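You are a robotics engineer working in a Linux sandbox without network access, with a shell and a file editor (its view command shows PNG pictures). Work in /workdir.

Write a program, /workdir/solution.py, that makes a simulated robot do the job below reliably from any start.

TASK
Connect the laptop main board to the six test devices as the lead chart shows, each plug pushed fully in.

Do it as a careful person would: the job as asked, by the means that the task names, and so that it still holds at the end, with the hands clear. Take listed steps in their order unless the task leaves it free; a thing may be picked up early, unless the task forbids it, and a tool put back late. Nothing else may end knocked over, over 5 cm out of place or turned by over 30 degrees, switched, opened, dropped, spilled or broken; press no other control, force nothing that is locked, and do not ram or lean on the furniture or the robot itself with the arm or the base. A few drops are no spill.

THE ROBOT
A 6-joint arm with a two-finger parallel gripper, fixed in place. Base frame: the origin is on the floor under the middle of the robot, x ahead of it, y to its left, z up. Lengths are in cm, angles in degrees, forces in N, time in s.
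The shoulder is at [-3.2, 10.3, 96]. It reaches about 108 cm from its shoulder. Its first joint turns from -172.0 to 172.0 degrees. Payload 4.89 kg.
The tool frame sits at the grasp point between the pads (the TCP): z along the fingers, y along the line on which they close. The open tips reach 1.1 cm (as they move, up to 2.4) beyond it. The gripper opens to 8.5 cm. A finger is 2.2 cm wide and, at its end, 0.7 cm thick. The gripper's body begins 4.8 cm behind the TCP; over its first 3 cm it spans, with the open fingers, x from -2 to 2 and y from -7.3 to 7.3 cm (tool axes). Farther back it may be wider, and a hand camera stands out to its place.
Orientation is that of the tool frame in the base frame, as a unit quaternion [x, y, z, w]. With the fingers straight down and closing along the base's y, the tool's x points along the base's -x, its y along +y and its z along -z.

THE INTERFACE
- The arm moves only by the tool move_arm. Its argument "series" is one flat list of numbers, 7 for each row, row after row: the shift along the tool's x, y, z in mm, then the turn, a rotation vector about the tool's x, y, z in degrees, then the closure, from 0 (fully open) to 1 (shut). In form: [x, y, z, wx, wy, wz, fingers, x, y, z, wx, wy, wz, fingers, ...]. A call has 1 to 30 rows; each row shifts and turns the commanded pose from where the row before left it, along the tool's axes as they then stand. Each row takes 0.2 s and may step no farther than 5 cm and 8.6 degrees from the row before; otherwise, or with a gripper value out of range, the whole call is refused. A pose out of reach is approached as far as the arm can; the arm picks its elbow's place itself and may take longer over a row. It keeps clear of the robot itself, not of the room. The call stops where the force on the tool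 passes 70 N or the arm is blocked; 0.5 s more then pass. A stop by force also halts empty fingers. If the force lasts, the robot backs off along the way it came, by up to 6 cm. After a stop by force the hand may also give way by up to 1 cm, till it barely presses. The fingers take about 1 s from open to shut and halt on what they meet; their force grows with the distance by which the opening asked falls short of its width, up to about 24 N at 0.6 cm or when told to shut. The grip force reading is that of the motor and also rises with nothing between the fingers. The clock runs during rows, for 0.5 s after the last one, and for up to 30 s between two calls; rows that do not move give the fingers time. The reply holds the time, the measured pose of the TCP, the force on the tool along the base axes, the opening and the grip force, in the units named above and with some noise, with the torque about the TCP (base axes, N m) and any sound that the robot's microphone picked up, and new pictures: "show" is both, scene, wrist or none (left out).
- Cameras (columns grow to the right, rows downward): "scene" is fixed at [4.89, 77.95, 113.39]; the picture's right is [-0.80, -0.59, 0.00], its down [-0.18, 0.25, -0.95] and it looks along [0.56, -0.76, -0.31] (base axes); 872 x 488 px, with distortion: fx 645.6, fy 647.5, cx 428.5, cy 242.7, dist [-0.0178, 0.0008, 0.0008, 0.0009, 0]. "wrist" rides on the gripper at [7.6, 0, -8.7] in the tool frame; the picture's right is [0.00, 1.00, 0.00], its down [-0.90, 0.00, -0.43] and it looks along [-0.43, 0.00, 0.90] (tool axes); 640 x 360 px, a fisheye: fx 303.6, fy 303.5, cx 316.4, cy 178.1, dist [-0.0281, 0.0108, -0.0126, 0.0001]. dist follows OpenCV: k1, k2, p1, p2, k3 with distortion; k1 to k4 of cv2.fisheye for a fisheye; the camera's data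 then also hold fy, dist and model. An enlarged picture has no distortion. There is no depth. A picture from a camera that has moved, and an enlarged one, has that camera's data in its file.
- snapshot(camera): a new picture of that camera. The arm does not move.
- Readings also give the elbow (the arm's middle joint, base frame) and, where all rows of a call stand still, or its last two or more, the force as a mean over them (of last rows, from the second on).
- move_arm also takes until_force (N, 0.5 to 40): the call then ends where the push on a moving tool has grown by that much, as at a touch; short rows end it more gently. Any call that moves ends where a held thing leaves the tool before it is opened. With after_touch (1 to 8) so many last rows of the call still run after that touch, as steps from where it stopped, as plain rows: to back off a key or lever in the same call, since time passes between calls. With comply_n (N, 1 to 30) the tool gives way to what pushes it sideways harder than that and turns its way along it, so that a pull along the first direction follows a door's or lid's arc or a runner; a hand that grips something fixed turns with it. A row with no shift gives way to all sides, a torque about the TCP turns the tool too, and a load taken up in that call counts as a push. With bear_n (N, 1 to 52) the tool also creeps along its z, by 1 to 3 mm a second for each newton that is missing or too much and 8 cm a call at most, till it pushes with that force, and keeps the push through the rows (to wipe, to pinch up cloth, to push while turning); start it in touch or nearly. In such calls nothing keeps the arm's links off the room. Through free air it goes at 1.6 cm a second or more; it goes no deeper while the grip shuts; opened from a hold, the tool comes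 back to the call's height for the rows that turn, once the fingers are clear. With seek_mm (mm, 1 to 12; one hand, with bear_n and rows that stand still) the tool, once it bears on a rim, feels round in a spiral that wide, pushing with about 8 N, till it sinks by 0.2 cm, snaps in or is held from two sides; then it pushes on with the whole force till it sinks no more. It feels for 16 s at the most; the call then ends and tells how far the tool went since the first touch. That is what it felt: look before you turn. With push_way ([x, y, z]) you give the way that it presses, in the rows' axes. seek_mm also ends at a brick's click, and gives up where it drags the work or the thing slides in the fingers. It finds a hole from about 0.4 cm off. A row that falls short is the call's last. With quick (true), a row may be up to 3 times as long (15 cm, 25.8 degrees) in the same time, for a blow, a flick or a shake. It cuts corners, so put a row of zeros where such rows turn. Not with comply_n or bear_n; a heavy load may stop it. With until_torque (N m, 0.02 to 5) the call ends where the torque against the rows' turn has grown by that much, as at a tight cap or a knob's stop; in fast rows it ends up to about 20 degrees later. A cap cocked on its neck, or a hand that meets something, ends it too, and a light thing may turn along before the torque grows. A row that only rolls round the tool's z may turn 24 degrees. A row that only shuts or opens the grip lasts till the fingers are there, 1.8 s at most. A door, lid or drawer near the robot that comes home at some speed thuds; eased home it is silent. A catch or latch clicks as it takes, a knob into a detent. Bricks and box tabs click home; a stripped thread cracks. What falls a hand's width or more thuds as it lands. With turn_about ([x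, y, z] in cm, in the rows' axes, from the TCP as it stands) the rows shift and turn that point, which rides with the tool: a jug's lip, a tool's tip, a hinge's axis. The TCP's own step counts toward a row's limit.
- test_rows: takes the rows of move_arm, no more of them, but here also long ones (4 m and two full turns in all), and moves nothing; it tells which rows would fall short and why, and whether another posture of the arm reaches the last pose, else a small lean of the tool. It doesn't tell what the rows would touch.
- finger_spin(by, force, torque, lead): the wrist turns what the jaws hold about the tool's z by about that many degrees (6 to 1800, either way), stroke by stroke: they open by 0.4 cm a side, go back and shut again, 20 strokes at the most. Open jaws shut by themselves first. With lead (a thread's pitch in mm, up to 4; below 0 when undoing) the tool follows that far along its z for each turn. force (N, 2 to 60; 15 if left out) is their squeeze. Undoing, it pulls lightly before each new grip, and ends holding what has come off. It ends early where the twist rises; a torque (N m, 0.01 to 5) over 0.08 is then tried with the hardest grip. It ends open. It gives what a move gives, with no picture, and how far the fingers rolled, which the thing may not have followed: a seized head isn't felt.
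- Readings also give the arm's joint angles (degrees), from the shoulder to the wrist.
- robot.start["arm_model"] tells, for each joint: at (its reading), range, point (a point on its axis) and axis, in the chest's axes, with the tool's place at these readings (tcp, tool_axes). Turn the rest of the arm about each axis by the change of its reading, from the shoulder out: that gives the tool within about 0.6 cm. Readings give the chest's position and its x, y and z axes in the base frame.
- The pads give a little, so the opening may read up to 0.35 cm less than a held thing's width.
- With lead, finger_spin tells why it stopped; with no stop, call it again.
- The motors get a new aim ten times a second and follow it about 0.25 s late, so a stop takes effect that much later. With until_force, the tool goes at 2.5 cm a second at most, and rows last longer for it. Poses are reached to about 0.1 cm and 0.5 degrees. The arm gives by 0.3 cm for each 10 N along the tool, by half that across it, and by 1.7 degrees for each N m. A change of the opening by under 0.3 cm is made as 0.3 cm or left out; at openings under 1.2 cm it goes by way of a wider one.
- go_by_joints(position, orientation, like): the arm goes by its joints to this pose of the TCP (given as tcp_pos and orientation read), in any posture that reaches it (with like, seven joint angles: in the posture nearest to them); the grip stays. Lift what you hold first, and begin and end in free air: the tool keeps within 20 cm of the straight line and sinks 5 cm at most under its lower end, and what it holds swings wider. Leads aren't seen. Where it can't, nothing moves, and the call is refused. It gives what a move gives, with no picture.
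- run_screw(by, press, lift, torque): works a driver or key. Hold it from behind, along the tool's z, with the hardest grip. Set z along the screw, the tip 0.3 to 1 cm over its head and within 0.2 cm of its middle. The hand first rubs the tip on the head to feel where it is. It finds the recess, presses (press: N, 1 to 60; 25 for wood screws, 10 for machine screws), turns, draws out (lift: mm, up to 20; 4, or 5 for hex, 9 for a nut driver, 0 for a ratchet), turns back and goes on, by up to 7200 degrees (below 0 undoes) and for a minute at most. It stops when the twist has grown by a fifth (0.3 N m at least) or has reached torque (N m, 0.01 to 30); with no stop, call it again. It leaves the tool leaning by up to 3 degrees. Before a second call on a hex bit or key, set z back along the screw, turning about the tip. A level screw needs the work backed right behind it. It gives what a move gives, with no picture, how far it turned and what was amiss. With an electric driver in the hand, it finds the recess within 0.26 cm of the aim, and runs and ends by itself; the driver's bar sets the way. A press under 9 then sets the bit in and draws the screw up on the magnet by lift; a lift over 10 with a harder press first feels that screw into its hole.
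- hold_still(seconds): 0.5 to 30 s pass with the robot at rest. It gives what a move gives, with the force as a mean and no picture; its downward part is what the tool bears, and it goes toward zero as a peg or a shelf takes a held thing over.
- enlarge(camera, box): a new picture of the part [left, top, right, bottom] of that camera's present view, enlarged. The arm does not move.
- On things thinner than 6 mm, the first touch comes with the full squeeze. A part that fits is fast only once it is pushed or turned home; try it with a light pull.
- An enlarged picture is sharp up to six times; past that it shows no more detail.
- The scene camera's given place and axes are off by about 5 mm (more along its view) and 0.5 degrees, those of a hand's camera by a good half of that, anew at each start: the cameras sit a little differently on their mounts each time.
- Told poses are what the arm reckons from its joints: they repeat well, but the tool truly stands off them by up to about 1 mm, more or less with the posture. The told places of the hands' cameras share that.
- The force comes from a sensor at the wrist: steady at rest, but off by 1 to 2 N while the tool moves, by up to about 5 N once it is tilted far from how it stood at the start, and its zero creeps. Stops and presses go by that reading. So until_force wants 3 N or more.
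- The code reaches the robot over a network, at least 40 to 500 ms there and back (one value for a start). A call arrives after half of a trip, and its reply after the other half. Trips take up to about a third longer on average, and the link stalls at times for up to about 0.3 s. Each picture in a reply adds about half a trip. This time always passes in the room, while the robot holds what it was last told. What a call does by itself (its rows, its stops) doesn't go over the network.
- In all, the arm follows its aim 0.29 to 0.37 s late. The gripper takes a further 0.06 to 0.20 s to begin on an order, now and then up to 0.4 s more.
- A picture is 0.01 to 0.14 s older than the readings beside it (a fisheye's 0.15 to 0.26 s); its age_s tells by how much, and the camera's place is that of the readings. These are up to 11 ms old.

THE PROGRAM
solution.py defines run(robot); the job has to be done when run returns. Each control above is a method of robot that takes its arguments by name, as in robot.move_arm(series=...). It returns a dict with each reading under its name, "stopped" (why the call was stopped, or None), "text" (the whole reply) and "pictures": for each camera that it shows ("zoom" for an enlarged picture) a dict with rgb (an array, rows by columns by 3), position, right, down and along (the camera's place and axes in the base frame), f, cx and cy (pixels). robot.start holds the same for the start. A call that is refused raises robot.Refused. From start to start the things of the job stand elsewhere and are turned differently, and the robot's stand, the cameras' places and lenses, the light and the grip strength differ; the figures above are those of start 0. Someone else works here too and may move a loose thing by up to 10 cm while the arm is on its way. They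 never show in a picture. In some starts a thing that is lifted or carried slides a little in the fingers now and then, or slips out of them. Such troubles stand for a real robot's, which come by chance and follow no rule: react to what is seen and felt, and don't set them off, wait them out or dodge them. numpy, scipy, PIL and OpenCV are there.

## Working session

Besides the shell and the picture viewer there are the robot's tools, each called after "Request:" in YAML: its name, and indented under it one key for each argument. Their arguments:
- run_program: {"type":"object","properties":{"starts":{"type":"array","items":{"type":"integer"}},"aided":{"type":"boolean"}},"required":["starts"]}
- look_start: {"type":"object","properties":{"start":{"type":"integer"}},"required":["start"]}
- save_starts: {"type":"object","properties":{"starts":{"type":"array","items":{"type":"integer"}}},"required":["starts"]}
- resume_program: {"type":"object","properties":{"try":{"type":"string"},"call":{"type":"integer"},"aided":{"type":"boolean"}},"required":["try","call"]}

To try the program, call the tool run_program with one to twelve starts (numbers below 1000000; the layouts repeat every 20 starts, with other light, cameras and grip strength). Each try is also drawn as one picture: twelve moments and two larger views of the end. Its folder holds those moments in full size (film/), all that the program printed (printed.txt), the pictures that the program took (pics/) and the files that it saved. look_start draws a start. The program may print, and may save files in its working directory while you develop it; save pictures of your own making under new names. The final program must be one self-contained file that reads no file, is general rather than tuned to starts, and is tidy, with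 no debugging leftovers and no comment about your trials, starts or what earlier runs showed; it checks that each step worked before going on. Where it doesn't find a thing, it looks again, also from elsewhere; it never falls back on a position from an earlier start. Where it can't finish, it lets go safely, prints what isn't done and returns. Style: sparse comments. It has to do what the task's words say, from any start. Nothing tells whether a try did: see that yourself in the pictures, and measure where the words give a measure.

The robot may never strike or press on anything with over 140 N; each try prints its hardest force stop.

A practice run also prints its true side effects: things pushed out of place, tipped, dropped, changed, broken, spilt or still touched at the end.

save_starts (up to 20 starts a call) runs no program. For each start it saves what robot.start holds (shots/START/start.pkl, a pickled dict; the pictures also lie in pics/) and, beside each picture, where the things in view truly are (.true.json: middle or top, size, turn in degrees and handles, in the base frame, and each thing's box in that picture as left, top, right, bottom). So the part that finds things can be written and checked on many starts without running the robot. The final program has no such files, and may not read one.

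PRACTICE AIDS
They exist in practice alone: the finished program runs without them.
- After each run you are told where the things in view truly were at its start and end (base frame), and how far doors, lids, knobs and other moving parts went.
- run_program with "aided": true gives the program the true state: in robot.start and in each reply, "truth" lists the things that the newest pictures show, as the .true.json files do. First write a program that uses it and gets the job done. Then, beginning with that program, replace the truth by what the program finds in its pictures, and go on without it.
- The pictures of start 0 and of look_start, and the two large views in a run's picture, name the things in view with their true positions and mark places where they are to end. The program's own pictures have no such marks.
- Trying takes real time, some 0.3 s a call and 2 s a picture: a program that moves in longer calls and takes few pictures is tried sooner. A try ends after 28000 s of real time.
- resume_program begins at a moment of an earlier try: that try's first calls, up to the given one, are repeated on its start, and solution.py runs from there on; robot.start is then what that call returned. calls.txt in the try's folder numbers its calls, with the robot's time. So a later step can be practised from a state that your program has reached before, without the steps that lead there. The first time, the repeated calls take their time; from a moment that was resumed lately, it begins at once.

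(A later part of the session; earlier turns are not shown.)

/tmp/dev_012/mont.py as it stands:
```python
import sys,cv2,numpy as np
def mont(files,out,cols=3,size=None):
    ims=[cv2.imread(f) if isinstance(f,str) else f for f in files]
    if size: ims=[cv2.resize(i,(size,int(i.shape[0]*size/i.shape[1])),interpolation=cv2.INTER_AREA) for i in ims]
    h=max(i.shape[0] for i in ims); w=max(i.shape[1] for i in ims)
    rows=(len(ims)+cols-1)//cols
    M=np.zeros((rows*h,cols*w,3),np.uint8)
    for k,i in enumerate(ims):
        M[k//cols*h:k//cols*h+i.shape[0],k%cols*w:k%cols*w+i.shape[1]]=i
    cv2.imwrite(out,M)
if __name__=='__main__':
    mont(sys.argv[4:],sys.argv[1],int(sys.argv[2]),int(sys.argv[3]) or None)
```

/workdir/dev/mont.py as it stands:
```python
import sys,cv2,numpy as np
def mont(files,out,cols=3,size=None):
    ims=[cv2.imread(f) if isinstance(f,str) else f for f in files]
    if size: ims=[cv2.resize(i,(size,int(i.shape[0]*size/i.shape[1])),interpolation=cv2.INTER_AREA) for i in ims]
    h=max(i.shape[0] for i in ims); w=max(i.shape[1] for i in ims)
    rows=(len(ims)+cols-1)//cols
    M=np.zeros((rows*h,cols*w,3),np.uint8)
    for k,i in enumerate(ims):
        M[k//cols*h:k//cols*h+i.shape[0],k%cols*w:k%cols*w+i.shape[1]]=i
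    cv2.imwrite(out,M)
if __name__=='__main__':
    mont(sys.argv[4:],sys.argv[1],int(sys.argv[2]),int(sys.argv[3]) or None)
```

```bash
cd /workdir && cat dev/p2_find.py
```

```text
# ---------------------------------------------------------------- the hand camera's mount

def pad_outline(view, tool, half):
    """Edges of the open finger pads, as (1 if brighter inside else -1, points, normals)."""
    tip, parts = 1.1, []
    for sign, a, b, inner in [
            (-1, (-1.1, 0, -1.0), (-1.1, 0, -2.2), (0, 0.3, -2)),
            (-1, (0.6, 0, 0), (-0.6, 0, 0), (0, 0.3, -2)),
            (-1, (1.0, 0.1, -0.14), (1.0, 0.55, -0.14), (1.1, 0.3, -2)),
            (-1, (1.1, 0.65, -0.7), (1.1, 0.65, -1.2), (1.1, 0.3, -1)),
            (1, (1.1, 0.65, -2.0), (1.1, 0.65, -3.6), (1.1, 0.3, -2.5)),
            (1, (1.1, 0.218, -0.8), (1.1, 0.218, -3.6), (1.1, 0.5, -2)),
            (1, (1.1, 0.27, -3.75), (1.1, 0.6, -3.75), (1.1, 0.4, -2))]:
        for side in (-1, 1):
            a_, b_, inner_ = (np.array([a, b, inner]) + [0, half, tip]) * [1, side, 1]
            points, normals = polyline(view, tool, [a_, b_], np.linalg.norm(a_ - b_) / 6.5)
            parts.append((sign, points, outward(view, tool, points, normals, inner_)))
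    return parts


def find_mount(view, tool, width):
    """How far the camera sits from its told place (camera axes), from the open fingers."""
    light = np.log(view.rgb.mean(-1) + 0.12)
    parts = pad_outline(view, tool, width / 2)
    points = tool(np.concatenate([p for _, p, _ in parts]))
    normals = np.concatenate([n * sign for sign, _, n in parts])
    across, deep = np.arange(-1, 1.01, 0.07), np.arange(-1.4, 1.41, 0.14)
    shifts = np.stack(np.meshgrid(across, across, deep), -1).reshape(-1, 3) @ view.axes
    uv = view.project(points + shifts[:, None])
    soft = blur(light, 2.5)
    fall = pick(soft, uv - 3 * normals) - pick(soft, uv + 3 * normals)
    start = Pose(tool.p + shifts[np.argmax(np.tanh(fall / 0.2).mean(1))], tool.R)
    pose, share = fit_outline(lambda _: [(view, sign * light, p, n) for sign, p, n in parts],
                              start, [1, 1, 1, 0.01, 0.01, 0.01], (6, 4, 3))
    return view.axes @ (tool.p - pose.p), share


# ---------------------------------------------------------------- the board and the devices

def bench_colour(view, points):
    uv = view.project(points)
    return np.median(pick(view.data['rgb'], uv)[view.inside(uv)], 0)


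def board_offset(lead):
    return (2.5 - CHART.index(lead)) * PORT_PITCH


def find_board(view, bench):
    """The middle of the board's front edge on the bench, by its row of six colour bars."""
    cell, best = 0.2, (0, None)
    fields = [likeness(blur(view.rgb, 0.7), lead, 0.55) for lead in CHART]
    dark = ramp(view.rgb.max(-1), 0.62, 0.42)
    centre = np.array([75.0, 12.0, bench + PORT_HEIGHT - BOARD_BAR[2]])
    cells = grid(np.arange(-40, 40, cell), np.arange(-60, 60, cell))
    for yaw in np.arange(-24, 25, 2):
        R = turn(yaw)
        uv = view.project(centre + cells @ R[:, :2].T)
        shade = pick(dark, uv)
        score = 0
        for lead, field in zip(CHART, fields):
            bar = cv2.blur(pick(field, uv), (13, 1))
            gaps = np.roll(shade, 9, 1) + np.roll(shade, -9, 1)
            score = score + np.roll(bar * (0.2 + 0.4 * gaps), -round(board_offset(lead) / cell), 1) / 6
        score = blur(score, 1.0)
        k = np.unravel_index(np.argmax(score), score.shape)
        if score[k] > best[0]:
            p = centre + R[:, :2] @ cells[k]
            best = (float(score[k]), Pose(np.array([p[0], p[1], bench]), R))
    return best


def find_bar(view, row, lead, bar, span):
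    """(score, socket) for the best colour bar in the front plane of a row of sockets."""
    width, height, drop = bar
    cell, margin = 0.1, width / 2 + 0.8
    cells = grid(np.arange(-2.3, 2.3, cell), np.arange(span[0] - margin, span[1] + margin, cell))
    uv = view.project(row(np.dstack([0 * cells[..., 0], cells[..., 1], cells[..., 0] - drop])))
    rgb = pick(view.rgb, uv)

    def patch(w, h, y, z):
        mean = cv2.blur(rgb, (round(w / cell) | 1, round(h / cell) | 1))
        return np.roll(ink(mean, lead), (-round(z / cell), -round(y / cell)), (0, 1))

    inside = np.min([patch(width / 3, 0.2, k * width / 3.2, 0) for k in (-1, 0, 1)], 0)
    around = np.max([patch(width, 0.2, 0, k * height) for k in (-1, 1)]
                    + [patch(0.3, 0.2, k * (width / 2 + 0.35), 0) for k in (-1, 1)], 0)
    core = np.s_[8:-8, round(margin / cell):-round(margin / cell)]
    score = blur((inside - around) * view.inside(uv), 1.0)[core]
    k = np.unravel_index(np.argmax(score), score.shape)
    z, y = cells[core][k]
    return float(score[k]), Pose(row([0, y, z]), row.R)


def fit_socket(view, start, lead, bar):
    """A socket's pose (x into it), from its colour bar and the edge of its hole."""
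    def box(w, h, z):
        return [[0, w / 2, z + h / 2], [0, -w / 2, z + h / 2], [0, -w / 2, z - h / 2],
                [0, w / 2, z - h / 2], [0, w / 2, z + h / 2]]

    def part(field, corners, centre, spacing, pose):
        points, normals = polyline(view, pose, corners, spacing)
        return view, field, points, outward(view, pose, points, normals, centre)

    colour, dark = ink(blur(view.rgb, 0.7), lead), -view.rgb.mean(-1)
    arc = np.linspace(0, 2 * np.pi, 25)
    ring = np.stack([0 * arc, np.cos(arc), np.sin(arc)], 1) * lead.hole[0] / 2
    hole = ring if lead.round else box(*lead.hole, 0)

    def bar_only(pose):
        corners, centre = box(bar[0], bar[1], -bar[2]), [0, 0, -bar[2]]
        return [part(colour, corners[k:k + 2], centre, (0.2, 0.06)[k % 2], pose) for k in range(4)]

    def both(pose):
        return bar_only(pose) + [part(dark, hole, [0, 0, 0], 0.08, pose)]

    sigma = [0.7, 0.7, 0.7, 0.3, 0.05, 0.3]
    pose, _ = fit_outline(bar_only, start, sigma, (20, 12, 6))
    return fit_outline(both, pose, sigma, (7, 4, 3), start)


# ---------------------------------------------------------------- plugs

def body_points(lead):
    if lead.round:
        r = 0.36
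        bend, arc = np.linspace(0, np.pi / 2, 6), np.linspace(0, 2 * np.pi, 36, endpoint=False)
        return np.array([[end * (BODY / 2 - r + r * np.sin(b)), rho * np.cos(a), rho * np.sin(a)]
                         for end in (-1, 1) for b in bend for a in arc
                         for rho in [0.485 * lead.width - r + r * np.cos(b)]])
    r = 0.2
    arc = np.linspace(0, np.pi / 2, 6)
    octant = np.array([[np.sin(b), np.cos(b) * np.cos(a), np.cos(b) * np.sin(a)] for a in arc for b in arc])
    corner = np.array([BODY, lead.width, lead.height]) / 2 - r + r * octant
    return np.concatenate([corner * [x, y, z] for x in (-1, 1) for y in (-1, 1) for z in (-1, 1)])


def plug_outline(view, pose, points):
    """The body's silhouette, less the stretch where the boot leaves it."""
    uv = view.project(pose(points))
    hull = cv2.convexHull(uv.astype(np.float32), returnPoints=False)[:, 0]
    hull = np.r_[hull, hull[0]]
    sides = np.diff(uv[hull], axis=0)
    ends = np.r_[0, np.cumsum(np.hypot(*sides.T))]
    at = (np.arange(90) + 0.5) / 90 * ends[-1]
    k = np.searchsorted(ends, at) - 1
    share = ((at - ends[k]) / (ends[k + 1] - ends[k]))[:, None]
    local = points[hull[k]] * (1 - share) + points[hull[k + 1]] * share
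    normals = sides[k][:, ::-1] * [1, -1] / np.hypot(*sides[k].T)[:, None]
    normals = outward(view, pose, local, normals, [0, 0, 0])
    boot = [[x, rho * np.cos(a), rho * np.sin(a)] for x, rho in ((-BODY / 2, 0.4), (-BODY / 2 - 2, 0.33))
            for a in np.linspace(0, 2 * np.pi, 12)]
    boot = cv2.convexHull(view.project(pose(boot)).astype(np.float32))
    clear = [cv2.pointPolygonTest(boot, tuple(p), False) < 0 for p in view.project(pose(local))]
    return local[clear], normals[clear]


def fit_plug(views, start, lead, sigma, reaches=(22, 16, 10, 6, 4, 3)):
    """A plug's pose: the middle of its body, x towards its nose."""
    colours, points = [ink(blur(view.rgb, 1.0), lead) for view in views], body_points(lead)
    return fit_outline(lambda pose: [(view, colour, *plug_outline(view, pose, points))
                                     for view, colour in zip(views, colours)], start, sigma, reaches)


def fit_held(view, tool, held, lead):
    """A plug's pose in the tool frame, from the edges that the pads leave free."""
    colour, points = ink(blur(view.rgb, 1.0), lead), body_points(lead)

    def outline(pose):
        local, normals = plug_outline(view, pose, points)
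        free = (np.abs(normals[:, 0]) < 0.45) | (tool.local(pose(local))[:, 0] > 1.2)
        return [(view, colour, local[free], normals[free])]

    sigma = [0.5, 0.1, 0.003, 0.03, 0.03, 0.03] if lead.round else [0.5, 0.2, 0.5, 0.3, 8, 0.3]
    fits = [fit_outline(outline, tool * held.nudged([x, 0, 0, 0, 0, 0]), sigma, (22, 16, 10, 6, 4, 3))
            for x in (0, -0.4, 0.4)]
    pose, share = max(fits, key=lambda fit: fit[1] + 0.03 * (fit is fits[0]))
    return tool.inverse() * pose, share


def foreign(view, lead):
    """For each of the other leads, a map of where its colour shows."""
    rgb = blur(view.rgb, 1.5)
    return np.dstack([likeness(rgb, other) for other in CHART if other is not lead])


def taken(views, maps, points):
    """0 to 1 for each point in space: do all the views show the same other lead there?"""
    seen = [np.stack([view.sample(m[..., k], points) for k in range(m.shape[2])], -1) for view, m in zip(views, maps)]
    return np.min(seen, 0).max(-1)


def block(xs, ys, zs, counts):
    axes = [np.linspace(*span, n) for span, n in zip((xs, ys, zs), counts)]
    return np.stack(np.meshgrid(*axes, indexing='ij'), -1).reshape(counts[0], -1, 3)


class Plan:
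    """A view redrawn from above, at a height over the bench and in the board's axes."""
    CELL = 0.1

    def __init__(self, view, board, height, xs, ys):
        self.frame = frame = Pose(board([0, 0, height]), board.R)
        self.height, self.corner = height, np.array([xs[0], ys[0]])
        self.middle = frame([np.mean(xs), np.mean(ys), 0])
        self.cells = grid(np.arange(*xs, self.CELL), np.arange(*ys, self.CELL))
        uv = view.project(frame(np.dstack([self.cells, 0 * self.cells[..., 0]])))
        self.seen = view.inside(uv)
        self.rgb = blur(pick(blur(view.rgb, 0.8), uv), 0.6)
        blue = np.where(self.seen, self.rgb[..., 2], 1)
        ground = cv2.medianBlur(np.clip(blue * 100, 0, 255).astype(np.uint8), 61) / np.float32(100)
        self.ground = np.maximum(ground, 0.75)
        self.maps = {lead: likeness(self.rgb, lead, self.ground) for lead in CHART}

    def at(self, image, xy):
        return pick(image, ((xy - self.corner) / self.CELL)[..., ::-1])

    def clutter(self, plug, xs, ys):
        """Share of a patch of bench, in the plug's axes, that is taken by leads."""
        xy = self.frame.local(plug(block(xs, ys, (0, 0), (14, 12, 1))))[..., :2]
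        return float(np.max([self.at(image, xy) for image in self.maps.values()], 0).mean())

    def cable(self, lead, plug):
        """Poses along the cable behind a plug, each with its x towards the plug."""
        image, poses = blur(self.maps[lead], 1.5), []
        xy = self.frame.local(plug([-BODY / 2 - BOOT, 0, 0]))[:2]
        yaw = angles(self.frame.R.T @ plug.R)[0]
        for _ in range(10):
            yaws = yaw + np.arange(-24, 25, 3)
            rays = xy - np.array([np.outer(np.linspace(0.4, 1.2, 5), turn(a)[:2, 0]) for a in yaws])
            yaw = yaws[np.argmax(self.at(image, rays).mean(1))]
            xy = xy - 0.5 * turn(yaw)[:2, 0]
            poses.append(self.frame * Pose(np.r_[xy, CABLE / 2 - self.height], turn(yaw)))
        return poses[1:]

    def match(self, lead, places, yaws):
        half = lead.width / 2
        along = np.linspace(-1.15, 1.15, 7)
        flank = np.linspace(0.29, half - 0.1, 2)
        groups = [grid(along, flank), grid(along, -flank), grid(along, [0]),
                  grid(np.linspace(-3.2, -1.7, 5), [0]),
                  grid(np.linspace(-1.2, 1.2, 5), [-half - 0.35, half + 0.35]),
                  grid([-2.0], [-half - 0.1, -0.6, 0.6, half + 0.1]),
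                  grid([1.85, 2.9, 3.3], [-0.15, 0.15])]
        groups = [g.reshape(-1, 2) for g in groups]
        turned = np.array([np.concatenate(groups) @ turn(yaw)[:2, :2].T for yaw in yaws])
        values = self.at(self.maps[lead], places[:, None, None] + turned)
        left, right, core, tail, sides, back, front = (
            v.mean(-1) for v in np.split(values, np.cumsum([len(g) for g in groups])[:-1], -1))
        score = (0.55 * np.minimum(left, right) + 0.2 * core + 0.25 * tail
                 - 0.4 * sides - 0.2 * back - 0.3 * front)
        i, j = np.unravel_index(np.argmax(score), score.shape)
        return float(score[i, j]), places[i], yaws[j]

    def plugs(self, lead):
        """(score, pose) of whatever looks like this lead's plug, best first."""
        blobs, found = blur(self.maps[lead], 3.5), []
        wide, near = np.arange(-1.4, 1.5, 0.2), np.arange(-0.2, 0.21, 0.05)
        for _ in range(8):
            k = np.unravel_index(np.argmax(blobs), blobs.shape)
            if blobs[k] < 0.45:
                break
            blobs[np.linalg.norm(self.cells - self.cells[k], axis=-1) < 1.6] = 0
            _, xy, yaw = self.match(lead, self.cells[k] + grid(wide, wide).reshape(-1, 2), np.arange(-180, 180, 10))
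            score, xy, yaw = self.match(lead, xy + grid(near, near).reshape(-1, 2), yaw + np.arange(-10, 11, 2))
            found.append((score, self.frame * Pose(np.r_[xy, 0], turn(yaw))))
        ends = [[BODY / 2 + lead.nose, 0, 0], [-BODY / 2 - BOOT, 0, 0]]
        return distinct([f for f in found if f[0] > 0.45 and self.frame.local(f[1](ends))[:, 0].max() < 0.6])


def distinct(found, gap=1.3):
    kept = []
    for score, pose in sorted(found, key=lambda f: -f[0]):
        if all(np.any(np.abs(other.local(pose.p)[:2]) > [2.5, gap]) for _, other in kept):
            kept.append((score, pose))
    return kept
```

```bash
cd /workdir && cat dev/p3_arm.py; cat dev/build.py
```

```text
# ---------------------------------------------------------------- the arm

STIFFNESS = np.array([30.0, 60.0, 35.0])


class Arm:
    """Moves, grips and looks, and keeps track of the commanded pose."""

    def __init__(self, robot):
        self.robot = robot
        self.read(robot.start)
        self.aim, self.closure = self.pose, 0.0
        self.lens = robot.start['pictures']['wrist']
        self.camera = self.pose.inverse() * Pose(np.array(self.lens['position'], float), View(self.lens).axes.T)
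        self.mount, self.balance = np.zeros(3), np.ones(3)

    def read(self, reply):
        self.reply, self.width = reply, reply['width']
        self.pose = Pose(np.array(reply['tcp_pos'], float), Rotation.from_quat(reply['orientation']).as_matrix())
        self.force = np.array(reply.get('mean force', reply['force']), float)

    def rows(self, goals, step):
        rows, start = [], self.aim
        for goal in goals:
            spin = Rotation.from_matrix(start.R.T @ goal.R).as_rotvec(degrees=True)
            n = int(max(np.linalg.norm(goal.p - start.p) / step, np.linalg.norm(spin) / (1.7 * step))) + 1
            for k in range(n):
                axes = start.R @ Rotation.from_rotvec(spin * k / n, degrees=True).as_matrix()
                rows.append([*(10 * (goal.p - start.p) @ axes / n), *(spin / n), self.closure])
            start = goal
        return rows

    def send(self, goals, step=4.0, rest=0, **options):
        """Take the commanded pose through the goals; False if the arm stopped short."""
        rows = self.rows(goals, step) + [[0] * 6 + [self.closure]] * rest
        for k in range(0, len(rows), 30):
            self.read(self.robot.move_arm(series=np.ravel(rows[k:k + 30]).astype(float).tolist(), **options))
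            if self.reply['stopped']:
                say('STOP', self.reply['stopped'], self.pose.p, self.force)  #D
                self.aim = self.pose
                return False
        self.aim = goals[-1] if goals else self.aim
        return True

    def move(self, *goals, **options):
        """A move that begins in free air, where the command and the tool agree."""
        self.aim = Pose(self.pose.p if np.linalg.norm(self.pose.p - self.aim.p) > 0.15 else self.aim.p,
                        self.pose.R if between(self.pose.R, self.aim.R) > 0.8 else self.aim.R)
        return self.send(goals, **options)

    def shift(self, by, **options):
        return self.send([Pose(self.aim.p + by, self.aim.R)], **options)

    def reaches(self, *goals):
        series = np.ravel(self.rows(goals, 30.0)).astype(float).tolist()
        return 'would fall short' not in self.robot.test_rows(series=series)['text']

    def home_in(self, goal):
        """Bring the measured pose onto the goal."""
        self.move(goal, step=1.0)
        for _ in range(5):
            error = goal.p - self.pose.p
            if np.all(np.abs(error) < [0.1, 0.04, 0.04]):
                break
            self.shift(0.7 * error)

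    def relax(self, rest_force):
        """Take the strain out of the arm while it holds something fixed."""
        for _ in range(5):
            load = self.force - rest_force
            if np.linalg.norm(load) < 2.5:
                break
            self.shift(0.8 * load / STIFFNESS, rest=2)

    def grip(self, width):
        self.closure = float(np.clip(1 - width / 8.5, 0, 1))
        self.send([], rest=1)

    def look(self, point=None, size=140):
        """An enlarged picture of the hand camera round a point, or all of its view."""
        if point is None:
            return View(self.robot.snapshot(camera='wrist')['pictures']['wrist'], self.mount, self.balance)
        camera = self.pose * self.camera
        whole = View(dict(self.lens, position=camera.p, **dict(zip(('right', 'down', 'along'), camera.R.T))),
                     self.mount)
        middle = np.clip(whole.project(point), size / 2, np.array(whole.rgb.shape[1::-1]) - size / 2)
        reply = self.robot.enlarge(camera='wrist', box=np.r_[middle - size / 2, middle + size / 2].tolist())
        return View(reply['pictures']['zoom'], self.mount, self.balance)
import sys,re
parts=['p1_vision.py','p2_find.py','p3_arm.py','p4_job.py']
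src=''.join(open('/workdir/dev/'+p).read() for p in parts)
open('/workdir/dev/lib.py','w').write(src+open('/workdir/dev/dbg.py').read())
if 'final' in sys.argv:
    src=''.join(l for l in src.splitlines(True) if not l.rstrip().endswith('#D'))
else:
    src+=open('/workdir/dev/dbg.py').read()
    for f in sys.argv[1:]: src+=open(f).read()
compile(src,'solution.py','exec')
open('/workdir/solution.py','w').write(src)
print(len(src.splitlines()),'lines')
```

```bash
cd /workdir && cat dev/p4_job.py
```

```text
# ---------------------------------------------------------------- the job

TIP, PAD, HOVER = 2.4, 0.7, 5.3
# Outermost points of the hand, with its fingers nearly shut, and of its camera.
HAND = np.array([[x * a, y * b, z] for x, y, z in ((1.1, 2.2, 2.4), (1.4, 3.8, -1.5), (2, 6.5, -5), (3.8, 4.3, -8))
                 for a in (-1, 1) for b in (-1, 1)] + [[10.5, 3, -7], [10.5, -3, -7]])
# Where to look from (board axes), how plug-like a thing must be, and how many tries a socket gets.
ROUNDS = [([(-13, 25), (-13, 0), (-13, -25)], 0.68, 4),
          ([(-11, 34), (-11, 12), (-11, -12), (-11, -34)], 0.55, 7),
          ([(-20, 22), (-20, 0), (-20, -22)], 0.5, 9)]
# Where to aim (sideways, up) after a push that found no hole.
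SEARCH = [(0, 0.04), (0, 0.04), (0, 0.22), (0, -0.16), (0.17, 0.04), (-0.17, 0.04)]


class GiveUp(Exception):
    pass


def backed(tool, by):
    return Pose(tool([0, 0, -by]), tool.R)


@dataclass
class Socket:
    lead: Lead
    name: str
    pose: Pose
    eye: np.ndarray
    done: bool = False
    tries: int = 0

    def seat(self, gap=0.0):
        """Pose of a plug in line with the socket, that far short of home."""
        return Pose(self.pose([-BODY / 2 - gap, 0, 0]), self.pose.R)

    @property
    def on_board(self):
        return self.name == self.lead.port

    def gap(self, plug):
        return -self.seat().local(plug.p)[0]


class Job:
    def __init__(self, robot):
        self.arm, self.board = Arm(robot), None
        self.sockets, self.plans, self.mirages = [], [], []

    def over(self, x, y, z, lean):
        return Pose(self.board([x, y, z]), hand(self.board.R, lean))

    # ------------------------------------------------------------ finding the rig

    def find_board(self):
        arm = self.arm
        for place in ([50, 14, 103], [42, 0, 106], [42, 28, 106], [58, 14, 103]):
            arm.move(Pose(np.array(place, float), hand(turn(), 25)), rest=2)
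            view = arm.look(arm.pose([0, 0, 14]), 260)
            ahead = grid(np.arange(62, 70, 0.5), np.arange(-15, 15, 0.5) + place[1])
            rough = bench_colour(view, np.dstack([ahead, 0 * ahead[..., 0] + BENCH_GUESS]))
            score, self.board = find_board(View(view.data, balance=rough), BENCH_GUESS)
            say('board', score, self.board, rough)  #D
            if score > 0.35:
                front = grid(np.arange(-16, -2, 0.5), np.arange(-12, 12, 0.5))
                arm.balance = bench_colour(view, self.board(np.dstack([front, 0 * front[..., 0]])))
                return
        raise GiveUp('the main board was not found')

    def find_mount(self):
        arm, best = self.arm, 0
        for x, y in ((-16, 0), (-19, 20), (-19, -20)):
            arm.move(self.over(x, y, 9, 0), rest=2)
            view = View(arm.look(arm.pose.p, 310).data, balance=arm.balance)
            mount, share = find_mount(view, arm.pose, arm.width)
            say('mount', mount, share, arm.balance, keep('mount', view, tool=arm.pose, width=arm.width))  #D
            if share > best:
                arm.mount, best = mount, share
            if best > 0.65:
                break

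    def measure_socket(self, lead, name, guess, bar):
        for back, up in ((5.5, 4.5), (4.5, 7), (8, 4)):
            self.arm.move(Pose(guess([-back, 0, up]), hand(guess.R, 20)), rest=2)
            view = self.arm.look(guess([0, 0, -1.2]), 130)
            _, start = find_bar(view, guess, lead, bar, (-1.6, 1.6))
            pose, share = fit_socket(view, start, lead, bar)
            say('socket', lead.colour, pose, share, keep('socket', view, [socket_marks(pose, lead, bar)], start=guess, lead=lead, bar=bar))  #D
            if share > 0.8:
                self.sockets.append(Socket(lead, name, pose, view.origin))
                return

    def lacking(self, on_board):
        return [lead for lead in CHART if not any(s.lead is lead and s.on_board == on_board for s in self.sockets)]

    def find_ports(self):
        for _ in range(2):
            for lead in self.lacking(True):
                guess = Pose(self.board([0, board_offset(lead), PORT_HEIGHT]), self.board.R)
                self.measure_socket(lead, lead.port, guess, BOARD_BAR)
            if len(self.sockets) < 2:
                raise GiveUp('the ports of the main board were not found')
            self.sockets.sort(key=lambda s: s.pose.p[1])
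            middles = [s.pose([0, -board_offset(s.lead), -PORT_HEIGHT]) for s in self.sockets]
            dx, dy, _ = self.sockets[-1].pose.p - self.sockets[0].pose.p
            self.board = Pose(np.median(middles, 0), turn(np.degrees(np.arctan2(-dx, dy))))

    def find_devices(self):
        row = Pose(self.board.p + PORT_HEIGHT * UP, self.board.R)
        for back, up in ((19, 16), (14, 11), (24, 14)):
            if not self.lacking(False):
                break
            bars, chosen = [], {}
            for side in (1, -1):
                self.arm.move(self.over(-back, 25 * side, up, 25), rest=2)
                view = self.arm.look(self.board([0, 26 * side, 2]), 300)
                bars += [(*find_bar(view, row, lead, DEVICE_BAR, sorted((13 * side, 42 * side))), lead)
                         for lead in self.lacking(False)]
            for score, guess, lead in sorted(bars, key=lambda bar: -bar[0]):
                known = [*chosen.values(), *(s.pose for s in self.sockets)]
                if score > 0.05 and lead not in chosen and all(np.linalg.norm(guess.p - k.p) > 4 for k in known):
                    chosen[lead] = guess
            for lead, guess in sorted(chosen.items(), key=lambda item: item[1].p[1]):
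                self.measure_socket(lead, lead.device, guess, DEVICE_BAR)
        for socket in self.sockets:
            socket.pose = socket.pose.settled(row.p[2], socket.eye)
        say('board', self.board)  #D

    # ------------------------------------------------------------ choosing a plug

    def plan_at(self, pose):
        return min(self.plans, key=lambda plan: np.linalg.norm(plan.middle - pose.p))

    def cramped(self, pose, width):
        """How much of the room that the fingers need beside a thing is taken."""
        return sum(self.plan_at(pose).clutter(pose, (-1.5, 1.2), (k * (width / 2 + 0.2), k * (width / 2 + 1.3)))
                   for k in (-1, 1))

    def survey(self, places, least):
        """(socket, plug) for the loose plugs on the bench, the easiest first."""
        self.plans, offers = [], []
        for x, y in sorted(places, key=lambda place: place[1] * -np.sign(self.board.local(self.arm.pose.p)[1])):
            self.arm.move(self.over(x, y, 22, 0), rest=2)
            view = self.arm.look(self.board([x, y, 0]), 340)
            self.plans.append(Plan(view, self.board, 0.55, (x - 18, min(x + 16, -0.1)), (y - 21, y + 21)))
            self.plans[-1].view = view  #D
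        for lead in CHART:
            free = sorted((s for s in self.sockets if s.lead is lead and not s.done), key=lambda s: s.pose.p[1])
            if not free:
                continue
            plugs = distinct([(score - 0.003 * np.linalg.norm(plug.p - plan.middle), plug)
                              for plan in self.plans for score, plug in plan.plugs(lead) if score > least])
            plugs = [f for f in plugs if all(np.linalg.norm(f[1].p - p) > 1.5 for l, p in self.mirages if l is lead)]
            plugs = sorted(plugs[:len(free)], key=lambda f: f[1].p[1])
            if len(plugs) == len(free):
                offers += [(score, socket, plug) for socket, (score, plug) in zip(free, plugs)]
            else:
                offers += [(score - 1, min(free, key=lambda s: abs(s.pose.p[1] - plug.p[1])), plug)
                           for score, plug in plugs]

        def cost(offer):
            score, socket, plug = offer
            cramped = self.cramped(plug, socket.lead.width)
            # Once plugged in, a lead hangs over whatever lies in front of its socket.
            others = [(*socket.pose.local(p.p)[:2], s.lead.width / 2) for _, s, p in offers if s.lead is not socket.lead]
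            buries = sum(ramp(abs(b) - w, 1.8, 0.8) * ramp(a, -19, -11) * (1 + ramp(a, -7, -4)) for a, b, w in others)
            say('  offer', socket.name, plug, 'score', score, 'cramped', cramped, 'buries', float(buries))  #D
            return 3 * cramped + 3 * max(0.85 - score, 0) + buries + 3 * (not socket.on_board) + socket.tries

        say(*[keep('plan', plan.view, [rim(plan.view, p, s.lead) for _, s, p in offers], board=self.board) for plan in self.plans])  #D
        return [offer[1:] for offer in sorted(offers, key=cost)]

    def free_spot(self, lead, near):
        """A clear patch of bench near a place, for a plug to lie on facing the sockets."""
        y = self.board.local(near)[1]
        spots = [Pose(self.board([a, np.clip(y + b, -36, 35), lead.height / 2]), self.board.R)
                 for a in np.arange(-16, -6.9, 1.5) for b in np.arange(-8, 8.1, 0.5)]
        return min(spots, key=lambda spot: self.plan_at(spot).clutter(spot, (-2.5, 3), (-2.3, 2.3))
                   + 0.006 * np.linalg.norm(spot.p - near))

    # ------------------------------------------------------------ picking it up

    def straddle(self, lead, plug, lean, along=0.0, aside=0.0):
        """The tool's pose with the pads as deep beside the plug as the bench allows."""
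        yaw, pitch, _ = angles(plug.R)
        R = hand(turn(yaw, pitch), lean)
        tip = plug([along - 0.1, aside, 0])
        lowest = max(tip[2] - lead.height / 2 - 0.2, self.board.p[2]) + 0.08
        tip[2] = lowest + 1.1 * abs(np.sin(np.radians(lean + pitch)))
        return Pose(tip - TIP * R[:, 2], R)

    def clear_of_rig(self, tool):
        x, y, z = self.board.local(tool(HAND)).T
        return np.all((x < -0.3) | (z > np.where(np.abs(y) < 11.5, 6.5, 12.5)))

    def approach(self, socket, plug):
        """(lean, twist) of the hand that suits both the plug and its socket, or None."""
        toward = -np.sign(angles(self.board.R.T @ plug.R)[0])
        for twist in (0, 20, 40):
            for lean in (13, 20, 28):
                tool = self.straddle(socket.lead, Pose(plug.p, turn(toward * twist) @ plug.R), lean)
                home = Pose(socket.seat(-1.5).p + 2 * UP, hand(socket.pose.R, lean))
                if self.clear_of_rig(tool) and self.arm.reaches(backed(tool, HOVER), tool, home):
                    return lean, toward * twist
        return None

    def inspect(self, lead, plug, tool):
        """Two close looks, the last from right above: the plug's exact pose and the views."""
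        arm, views = self.arm, []
        above = backed(tool, HOVER)
        side = tool.R[:, 1] * (-7 if tool.R[:, 1] @ self.board.R[:, 0] > 0 else 7)
        for pose in (Pose(above.p + side + UP, above.R), above):
            arm.move(pose, rest=2)
            views.append(arm.look(plug.p + 0.7 * UP, 170))
        x, y, _ = self.board.local(plug.p)
        plan = Plan(views[1], self.board, lead.height / 2, (x - 6, min(x + 6, 0.4)), (y - 6, y + 6))
        starts = [f[1] for f in plan.plugs(lead) if np.linalg.norm(f[1].p - plug.p) < 3][:1] or [plug]
        sigma = [0.8, 0.8, 0.8, 0.1 if lead.round else 8, 10, 10]
        eye = views[1].origin - starts[0].p
        best, share = None, 0
        for rise in (0, 0.6, 1.3):
            fit = fit_plug(views, Pose(starts[0].p + eye * rise / eye[2], starts[0].R), lead, sigma)
            best, share = max((best, share), fit, key=lambda f: f[1])
            if share > 0.85:
                break
        say('inspect', starts[0], '->', best, share, *[keep('look', v, [rim(v, best or plug, lead)], lead=lead, plug=plug, board=self.board) for v in views])  #D
        if share > 0.5:
            lying = self.board.p[2] + lead.height / 2 + 1.1 * max(abs(best.R[2, 0]) - 0.04, 0)
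            return best.settled(lying, views[1].origin), views
        self.mirages.append((lead, plug.p))
        return None, views

    def finger_room(self, lead, plug, lean, views):
        """(hindrance, shift along the plug, room on its left and right) that keep other leads out of the grasp."""
        maps, edge = [foreign(view, lead) for view in views], lead.width / 2

        def fouling(along, room, side):
            tool = self.straddle(lead, plug, lean, along)

            def share(near, far, top):
                points = tool(block((-1.2, 1.2), (side * near, side * far), (TIP - top, TIP), (9, 5, 12)))
                return taken(views, maps, points).reshape(9, 5, 12).max(2).mean()

            return share(edge + room, edge + room + PAD, 4.2) + 0.7 * share(edge + 0.05, edge + room, 4.2)

        costs = {key: fouling(*key) for key in product((0, -0.45), (0.5, 0.25), (1, -1))}
        choices = [(costs[along, left, 1] + costs[along, right, -1] + 0.1 * (abs(along) + 1 - left - right),
                    along, left, right) for along, left, right in product((0, -0.45), (0.5, 0.25), (0.5, 0.25))]
        say('  room', np.array(min(choices)), np.array(list(costs.values())))  #D
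        return min(choices)

    def close_on(self, lead, plug, tool, opening):
        """Come down round the plug and grip it; returns its pose in the tool frame, or None."""
        arm = self.arm
        if abs(arm.width - opening) > 0.25:
            arm.grip(opening)
        arm.move(backed(tool, HOVER - 0.5), backed(tool, 1.8), step=1.5, rest=1)
        arm.shift(tool.p - arm.pose.p, step=0.45, until_force=10)
        say('  down', arm.pose.p - tool.p, arm.force, arm.width)  #D
        if arm.pose.p[2] - tool.p[2] < 0.4:
            arm.grip(0)
            say('  grip', arm.width, arm.reply['finger_force'], arm.force)  #D
            if abs(arm.width - lead.width) < 0.2:
                x, _, z = arm.pose.local(plug.p)
                axis = plug.R[:, 0] @ arm.pose.R
                lean = np.degrees(np.arctan2(axis[2], np.hypot(axis[0], axis[1])))
                return Pose(np.array([x, 0, z]), hand(turn(), lean).T)
            arm.grip(opening)
        arm.move(backed(tool, HOVER), step=1.5)
        return None

    def snagged(self, view, lead, held, ahead):
        """Does another lead lie across the held plug, up to that far ahead of it?"""
        top = block((-BODY / 2, BODY / 2 + ahead), np.array([-1, 1]) * (lead.width / 2 - 0.15), (0.3, 0.3), (16, 7, 1))
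        share = taken([view], [foreign(view, lead)], (self.arm.pose * held)(top)).mean()
        say('  snagged?', share)  #D
        return share > 0.08

    def pull_clear(self, lead, plug):
        """Take a hemmed-in plug by its cable and lay it where there is room."""
        cable = replace(lead, width=CABLE, height=CABLE)
        grasps = [(self.cramped(pose, CABLE) + 0.03 * k, pose, self.straddle(cable, pose, 5))
                  for k, pose in enumerate(self.plan_at(plug).cable(lead, plug))]
        say('  cable', *[f'{g[0]:.2f}' for g in grasps])  #D
        for _, pose, tool in sorted(grasps, key=lambda grasp: grasp[0]):
            if self.clear_of_rig(tool) and self.arm.reaches(backed(tool, HOVER), tool):
                self.arm.move(backed(tool, HOVER + 2), rest=2)
                keep('cable', self.arm.look(pose.p, 200), [pose([[0, 0, 0], [1, 0, 0], [-1, 0, 0]])])  #D
                if self.close_on(cable, pose, tool, CABLE + 1.1) is not None:
                    keep('cable', self.arm.look(pose.p, 200))  #D
                    self.put_down(replace(lead, width=CABLE), self.arm.pose.inverse() * plug, 0.7)
                    keep('cable', self.arm.look(self.arm.pose([0, 0, 8]), 250))  #D
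                return

    def pick_up(self, socket, rough):
        """Grip the plug so that it can be plugged in; returns its pose in the tool frame, or None."""
        arm, lead = self.arm, socket.lead
        way = self.approach(socket, rough)
        say('  approach', way)  #D
        if way is None:
            self.mirages.append((lead, rough.p))
            return None
        lean, twist = way
        arm.closure = 1 - (lead.width + 1.0) / 8.5
        plug, views = self.inspect(lead, rough, self.straddle(lead, Pose(rough.p, turn(twist) @ rough.R), lean))
        if plug is None:
            return None
        for other in self.sockets:
            if other.lead is lead and np.linalg.norm(other.seat().p - plug.p) < 1.2:
                self.mirages.append((lead, rough.p))
                self.confirm(other)
                return None
        socket.tries += 1
        hindrance, along, left, right = (0, 0, 1.3, 1.3) if twist else self.finger_room(lead, plug, lean, views)
        tool = self.straddle(lead, Pose(plug.p, turn(twist) @ plug.R), lean, along, (left - right) / 2)
        held = None
        if self.clear_of_rig(tool) and (hindrance < 0.7 or socket.tries % 2 == 0):
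            held = self.close_on(lead, plug, tool, lead.width + left + right)
        if held is None:
            if (hindrance > 0.25 or socket.tries > 1) and np.linalg.norm(plug.p - rough.p) < 1:
                self.pull_clear(lead, rough)
            return None
        view = arm.look(plug.p, 120)
        seen, share = fit_held(view, arm.pose, held, lead)  #D
        say('  at grip', held.inverse() * seen, share, keep('grip', view, [rim(view, arm.pose * seen, lead)], lead=lead, tool=arm.pose, held=held))  #D
        if twist or abs(arm.width - lead.width) > 0.075 or self.snagged(view, lead, held, 0):
            self.put_down(lead, held, 0.7)
            return None
        return held

    def carry(self, socket, held):
        """Draw the nose out from under other leads, lift the plug over them and bring it to the socket."""
        arm, lead = self.arm, socket.lead
        plug = arm.pose * held
        out = plug([-lead.nose - 0.7, 0, 0]) + 0.5 * UP
        x, y, z = self.board.local(out)
        overhead = any(s.done and abs(s.pose.local(out)[1]) < 3.0 for s in self.sockets)
        x = min(x, -BODY / 2 - lead.nose - (4.0 if overhead else 1.0))
        front = socket.seat(lead.nose + 0.8)
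        path = [Pose(out, plug.R), Pose(self.board([x, y, z]), plug.R),
                Pose(self.board([x, y, PORT_HEIGHT + 1.9]) - 0.8 * plug.R[:, 0], plug.R),
                Pose(front.p + 1.9 * UP, front.R), front]
        return arm.move(*(pose * held.inverse() for pose in path), step=1.5, rest=2)

    def put_down(self, lead, held, height):
        """Lay the plug on a clear patch, carrying it that high above the bench."""
        arm, plug = self.arm, self.arm.pose * held
        if arm.width > 0.3:
            spot = self.free_spot(lead, plug.p)
            say('  put down', spot)  #D
            lift = max(spot.p[2] + height - plug.p[2], 0) * UP
            path = [Pose(plug([-1.5, 0, 0]) + lift, plug.R), Pose(spot.p + height * UP, spot.R),
                    Pose(spot.p + 0.7 * UP, spot.R)]
            arm.move(*(pose * held.inverse() for pose in path), step=1.2)
            arm.shift(-0.6 * UP, step=0.3, until_force=6)
        self.let_go(lead)

    def let_go(self, lead):
        self.arm.grip(lead.width + 1.0)
        self.arm.move(backed(self.arm.pose, 2), backed(self.arm.pose, HOVER), step=1.5)

    # ------------------------------------------------------------ plugging it in

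    def push(self, socket, held):
        """Push straight ahead in short steps, yielding sideways.

        Returns whether the socket snapped shut and, if the nose met no hole, the gap there."""
        arm, way = self.arm, socket.pose.R[:, 0]
        rest_force, load, stride = arm.force, np.zeros(3), 0.45
        snapped, touch, entered = False, None, False
        for _ in range(20):
            arm.shift(way * stride + 0.4 * (load - (load @ way) * way) / STIFFNESS, step=0.25, rest=2)
            load, gap = arm.force - rest_force, socket.gap(arm.pose * held)
            push = -load @ way
            snapped = snapped or 'snap' in arm.reply['text']
            touch = gap if touch is None and push > 3.5 else touch
            entered = gap < socket.lead.nose - 0.4 or touch is not None and touch - gap > 0.16
            say('    push', socket.pose.local((arm.pose * held).p)[1:], gap, load, snapped, arm.width)  #D
            if push > (16 if snapped else 27 if entered else 17) or gap < -0.5 or arm.reply['stopped']:
                break
            stride = np.clip((21 - push) / 40, 0.16, 0.35)
        arm.relax(rest_force)
        say('    relaxed', arm.force - rest_force, socket.gap(arm.pose * held))  #D
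        return snapped, None if entered else touch

    def insert(self, socket, held):
        """Find the hole and push the plug home; returns whether it went, and where the plug is held."""
        arm, lead = self.arm, socket.lead
        for dy, dz in SEARCH:
            if abs(arm.width - lead.width) > 0.2:
                say('lost', arm.width)  #D
                break
            view = arm.look(arm.pose(held.p), 120)
            seen, share = fit_held(view, arm.pose, held, lead)
            say('  in hand', held.inverse() * seen, share, keep('hand', view, [rim(view, arm.pose * seen, lead)], lead=lead, tool=arm.pose, held=held, socket=socket.pose))  #D
            if self.snagged(view, lead, held, lead.nose + 0.5):
                break
            # A picture tells well where the plug is across the line of sight, and only a touch along it.
            sight = (held.p - arm.camera.p) / np.linalg.norm(held.p - arm.camera.p)
            slid = seen.p - held.p
            if share > 0.7 and (np.linalg.norm(slid - 0.7 * (slid @ sight) * sight) > 0.13
                                or between(seen.R, held.R) > 4.5):
                say('  slid', slid)  #D
                held = seen
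                if not 8 < np.degrees(np.arcsin(held.R[2, 0])) < 38:
                    break
            arm.home_in(socket.seat(lead.nose + 0.25).nudged([0, dy, dz, 0, 0, 0]) * held.inverse())
            arm.send([], rest=2)
            snapped, touch = self.push(socket, held)
            if snapped:
                return True, held
            arm.send([socket.seat(lead.nose + 0.8) * held.inverse()], step=0.4, rest=2)
            if touch is not None and abs(touch - lead.nose) > 0.1:
                held = Pose(held.p + sight * np.clip(touch - lead.nose, -0.4, 0.6) / (sight @ held.R[:, 0]), held.R)
                say('  touch moved it', touch - lead.nose)  #D
        return False, held

    def check(self, socket):
        """How far the socket's plug stands short of home, or None if none is seen in it."""
        arm, lead = self.arm, socket.lead
        arm.move(Pose(socket.pose([-4.0, 0, 6.8]), hand(socket.pose.R, 20)), rest=2)
        view = arm.look(socket.seat().p, 120)
        sigma = [0.8, 0.1, 0.02, 0.5, 0.5, 0.5]
        fits = [fit_plug([view], socket.seat(gap), lead, sigma, (16, 10, 6, 4, 3)) for gap in (0, 0.35, 0.7)]
        pose, share = max(fits, key=lambda fit: fit[1])
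        say('check', socket.name, socket.gap(pose), socket.seat().inverse() * pose, share, keep('check', view, [rim(view, pose, lead)], lead=lead, socket=socket.pose))  #D
        return socket.gap(pose) if share > 0.4 else None

    def confirm(self, socket):
        """See that the socket's plug is fully in, and press it home where it is not."""
        lead, gap = socket.lead, self.check(socket)
        for _ in range(2):
            if gap is None or gap < 0.15:
                break
            plug = socket.seat(gap)
            held = self.close_on(lead, plug, self.straddle(lead, plug, 13), lead.width + 1.0)
            if held is not None:
                self.push(socket, held)
                self.let_go(lead)
            gap = self.check(socket)
        socket.done = gap is not None and gap < 0.3

    def connect(self, socket, plug):
        say('=====', socket.name, socket.lead.colour, 't', self.arm.reply['time_s'])  #D
        held = self.pick_up(socket, plug)
        if held is None:
            return
        home = self.carry(socket, held)
        if home:
            home, held = self.insert(socket, held)
        if home:
            self.let_go(socket.lead)
            self.confirm(socket)
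        else:
            self.put_down(socket.lead, held, PORT_HEIGHT + 1.2)

    def connect_all(self):
        for places, least, patience in ROUNDS:
            self.mirages = []
            while not all(s.done for s in self.sockets):
                offers = [o for o in self.survey(places, least) if o[0].tries < patience]
                if not offers or len(self.mirages) > 12:
                    break
                self.connect(*offers[0])

    def work(self):
        self.find_board()
        self.find_mount()
        self.find_ports()
        self.find_devices()
        for _ in range(2):
            self.connect_all()
            connected = sorted((s for s in self.sockets if s.done), key=lambda s: s.pose.p[1])
            for socket in connected:
                self.confirm(socket)
            if all(s.done for s in connected):
                break

    def withdraw(self):
        """Let go of whatever is held and lift the hand clear."""
        arm = self.arm
        if arm.closure == 1:
            arm.grip(arm.width + 1.0)
        arm.move(backed(arm.pose, HOVER), step=1.5)
        if self.board:
            arm.move(self.over(-15, 0, 22, 0))


def run(robot):
    job = Job(robot)
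    try:
        job.work()
    except (GiveUp, robot.Refused) as reason:
        print('Stopped:', reason)
    job.withdraw()
    done = {s.name for s in job.sockets if s.done}
    missing = [name for lead in CHART for name in (lead.port, lead.device) if name not in done]
    print('tries', [s.tries for s in job.sockets])  #D
    print('Not connected: ' + ', '.join(missing) if missing else 'All twelve plugs are in.')
```

```bash
cd /workdir && grep -n -A40 "===== USB" runs/017_start53/log.txt | cut -c1-220 | grep -v offer | head -90; ls runs/017_start53 | head -5; python3 /tmp/t3.py 'runs/017_start*' | tail -20
```

```text
171:===== USB white t 297.20
172-  approach (13, np.float64(-0.0))
173-inspect [65.11 18.93 74.41][11.8 -0.   0. ] -> [64.73 18.85 74.54][10.6 -4.2 -0.5] 0.98 d057_look d058_look
174-  room [ 0.67 -0.45  0.5   0.5 ] [0.   0.68 0.   0.88 0.   0.63 0.   0.91]
175-  down [-0.01  0.   -0.07] [-0.1  1.   0.2] 2.68
176-  grip 1.64 29.80 [0.21 0.67 0.77]
177-  at grip [ 0.44 -0.01  0.08][-0.1  0.5  0.2] 0.71 d059_grip
178-  snagged? 0.30
179-  put down [63.   14.87 74.41][-0.2 -0.   0. ]
180-STOP stopped in row 2: the force on the tool changed by as much as was asked; the commanded pose now lies on the row's line, as far along as the tool got [61.96 14.93 76.58] [0.3 1.3 0.7]
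181-d060_plan d061_plan d062_plan
189:===== USB white t 326.70
190-  approach (13, np.float64(-0.0))
191-inspect [64.2  15.23 74.41][-0.2 -0.   0. ] -> [63.61 15.15 74.93][-0.8 -3.7 11.1] 0.60 d063_look d064_look
192-  room [0.44 0.   0.5  0.5 ] [0.   0.44 0.   0.84 0.   0.45 0.   0.87]
193-  down [-0.02  0.11  0.03] [0.  0.9 0.4] 2.59
194-  grip 1.73 29.60 [-0.54  1.02  1.25]
195-  at grip [-0.18  0.05  0.08][ 0.   0.1 -0. ] 0.37 d065_grip
196-  put down [63.01 18.14 74.41][-0.2 -0.   0. ]
197-STOP stopped in row 2: the force on the tool changed by as much as was asked; the commanded pose now lies on the row's line, as far along as the tool got [62.36 18.18 76.99] [-0.6  0.5  1.3]
198-d066_plan d067_plan d068_plan
206:===== USB white t 355.30
207-  approach (13, np.float64(-0.0))
208-inspect [62.96 18.83 74.41][11.8 -0.   0. ] -> [62.71 18.82 74.51][12.1 -3.1  0.8] 1.00 d069_look d070_look
209-  room [0.03 0.   0.5  0.25] [0.   0.2  0.   0.01 0.   0.26 0.   0.07]
210-  down [-0.05  0.01 -0.01] [-0.2  0.8  0.6] 2.56
211-  grip 1.60 29.20 [-0.18  0.5   0.7 ]
212-  at grip [-0.03  0.03  0.04][-0.1  0.6  0.2] 1.00 d071_grip
213-  snagged? 0.00
214-  in hand [-0.03 -0.    0.04][-0.1  0.3  0.2] 0.99 d072_hand
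215-  snagged? 0.05
216-    push [ 0.05 -0.03] 0.73 [-2.    0.07 -2.78] False 1.60
217-    push [ 0.04 -0.05] 0.58 [-7.24 -0.24 -2.01] False 1.60
218-    push [ 0.04 -0.03] 0.37 [-13.    -0.72   0.87] False 1.60
219-    push [ 0.02 -0.04] 0.08 [-11.51  -1.14   0.75] True 1.60
220-    push [ 0.01 -0.03] -0.10 [-12.27  -1.21  -0.5 ] True 1.60
221-    push [ 0.01 -0.03] -0.10 [-17.59  -1.7    2.19] True 1.60
222-    relaxed [-0.08  0.36 -0.21] -0.10
223-check USB -0.06 [ 0.06  0.01 -0.  ][-0.1 -0.   0.2] 0.97 d073_check
224-d074_plan d075_plan d076_plan
231-===== TEST MONITOR blue t 404.60
232-  approach (13, np.float64(-0.0))
233-inspect [72.28 42.71 74.51][-0.2 -0.   0. ] -> [72.16 42.79 74.52][ 0.3 -0.9  0.5] 1.00 d077_look d078_look
234-  room [0.  0.  0.5 0.5] [0. 0. 0. 0. 0. 0. 0. 0.]
235-  down [ 0.04 -0.05  0.1 ] [-0.4  0.9  0.6] 3.01
236-  grip 2.00 29.50 [-0.54  0.89  0.68]
237-  at grip [ 0.05 -0.02 -0.01][ 0.2  0.8 -0.1] 1.00 d079_grip
238-  snagged? 0.00
239-  in hand [0.04 0.   0.  ][ 0.2  0.7 -0.2] 1.00 d080_hand
240-  snagged? 0.00
241-    push [ 0.01 -0.02] 0.78 [-3.55 -0.02 -1.05] False 2.00
242-    push [ 0.02 -0.02] 0.58 [-9.44 -1.55  2.08] False 2.00
243-    push [ 0.   -0.02] 0.43 [-14.25  -0.73   2.07] False 2.00
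244-    push [ 0.04 -0.01] 0.09 [-9.5  -0.04 -0.74] True 2.00
245-    push [0.01 0.  ] 0.02 [-14.42  -0.32   1.71] True 2.00
246-    push [0.01 0.01] 0.02 [-18.93  -1.53   0.96] True 2.00
calls.txt
d001_mount.jpg
d001_mount.pkl
d002_socket.jpg
d002_socket.pkl
y, z as is, plug on bench, common height, both | plug rise, socket rise, pitch, gap, handupdate
AUDIO         12 [-0.01  0.05 -0.02  0.05 -0.01  0.06  0.01 -0.82  0.    0.  ] [0.04 0.04 0.09 0.04 0.09 0.06 0.01 1.66 0.03 0.  ]
BENCH SUPPLY  12 [-0.02  0.08 -0.1   0.04 -0.14  0.18 -0.04  1.78 -0.06  0.  ] [0.04 0.06 0.09 0.07 0.09 0.04 0.02 0.61 0.04 0.  ]
DISK DOCK     12 [-0.    0.04  0.03  0.06  0.05  0.01  0.02 -0.62 -0.04 -0.  ] [0.02 0.02 0.06 0.02 0.06 0.05 0.02 0.74 0.03 0.01]
LOAD TESTER   12 [ 0.01  0.04  0.04  0.01  0.01  0.   -0.04 -1.43 -0.05 -0.03] [0.03 0.05 0.05 0.05 0.05 0.05 0.02 0.43 0.03 0.04]
NETWORK       12 [-0.02  0.02  0.02  0.01  0.    0.01 -0.01 -1.63 -0.06 -0.02] [0.02 0.05 0.09 0.06 0.09 0.05 0.01 1.47 0.04 0.04]
NETWORK HUB   12 [-0.01  0.08  0.09  0.07  0.08 -0.02 -0.01 -1.21 -0.03 -0.05] [0.04 0.05 0.06 0.06 0.07 0.04 0.02 0.43 0.04 0.05]
POWER         12 [-0.01  0.06 -0.08  0.07 -0.07  0.13  0.01  0.44  0.01  0.  ] [0.03 0.01 0.06 0.02 0.06 0.06 0.02 0.34 0.05 0.  ]
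TEST MONITOR  12 [-0.01  0.05  0.07  0.07  0.1  -0.03  0.02 -0.77 -0.01 -0.01] [0.03 0.03 0.06 0.04 0.06 0.06 0.02 0.42 0.04 0.02]
TEST SPEAKER  12 [-0.    0.03 -0.07  0.06 -0.04  0.11  0.03  0.2  -0.05  0.  ] [0.04 0.03 0.07 0.04 0.07 0.06 0.02 0.32 0.04 0.  ]
TYPE C        12 [-0.    0.02  0.02  0.02  0.01  0.   -0.   -1.18 -0.06  0.  ] [0.03 0.02 0.05 0.03 0.06 0.04 0.02 0.36 0.03 0.  ]
USB           12 [-0.01  0.04  0.    0.05  0.01  0.04  0.01 -0.96 -0.04  0.  ] [0.02 0.04 0.07 0.04 0.07 0.05 0.01 1.01 0.03 0.06]
VIDEO         12 [-0.01  0.05  0.05  0.04  0.04 -0.   -0.02 -1.06 -0.04 -0.02] [0.03 0.1  0.12 0.11 0.13 0.04 0.01 0.84 0.06 0.07]
[-0.01  0.05  0.    0.04  0.    0.04 -0.   -0.6  -0.04 -0.01] [0.03 0.05 0.09 0.06 0.1  0.08 0.03 1.25 0.05 0.04]
```

```bash
cd /workdir && ls runs/017_start53/d05[6-9]*.jpg runs/017_start53/d06[0-9]*.jpg runs/017_start53/d07[0-3]*.jpg; python3 dev/mont.py v/a.png 4 400 runs/017_start53/d05[7-9]*.jpg runs/017_start53/d06[3-5]*.jpg runs/017_start53/d069*.jpg runs/017_start53/d07[0-3]*.jpg
```

```text
runs/017_start53/d056_plan.jpg
runs/017_start53/d057_look.jpg
runs/017_start53/d058_look.jpg
runs/017_start53/d059_grip.jpg
runs/017_start53/d060_plan.jpg
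runs/017_start53/d061_plan.jpg
runs/017_start53/d062_plan.jpg
runs/017_start53/d063_look.jpg
runs/017_start53/d064_look.jpg
runs/017_start53/d065_grip.jpg
runs/017_start53/d066_plan.jpg
runs/017_start53/d067_plan.jpg
runs/017_start53/d068_plan.jpg
runs/017_start53/d069_look.jpg
runs/017_start53/d070_look.jpg
runs/017_start53/d071_grip.jpg
runs/017_start53/d072_hand.jpg
runs/017_start53/d073_check.jpg
```

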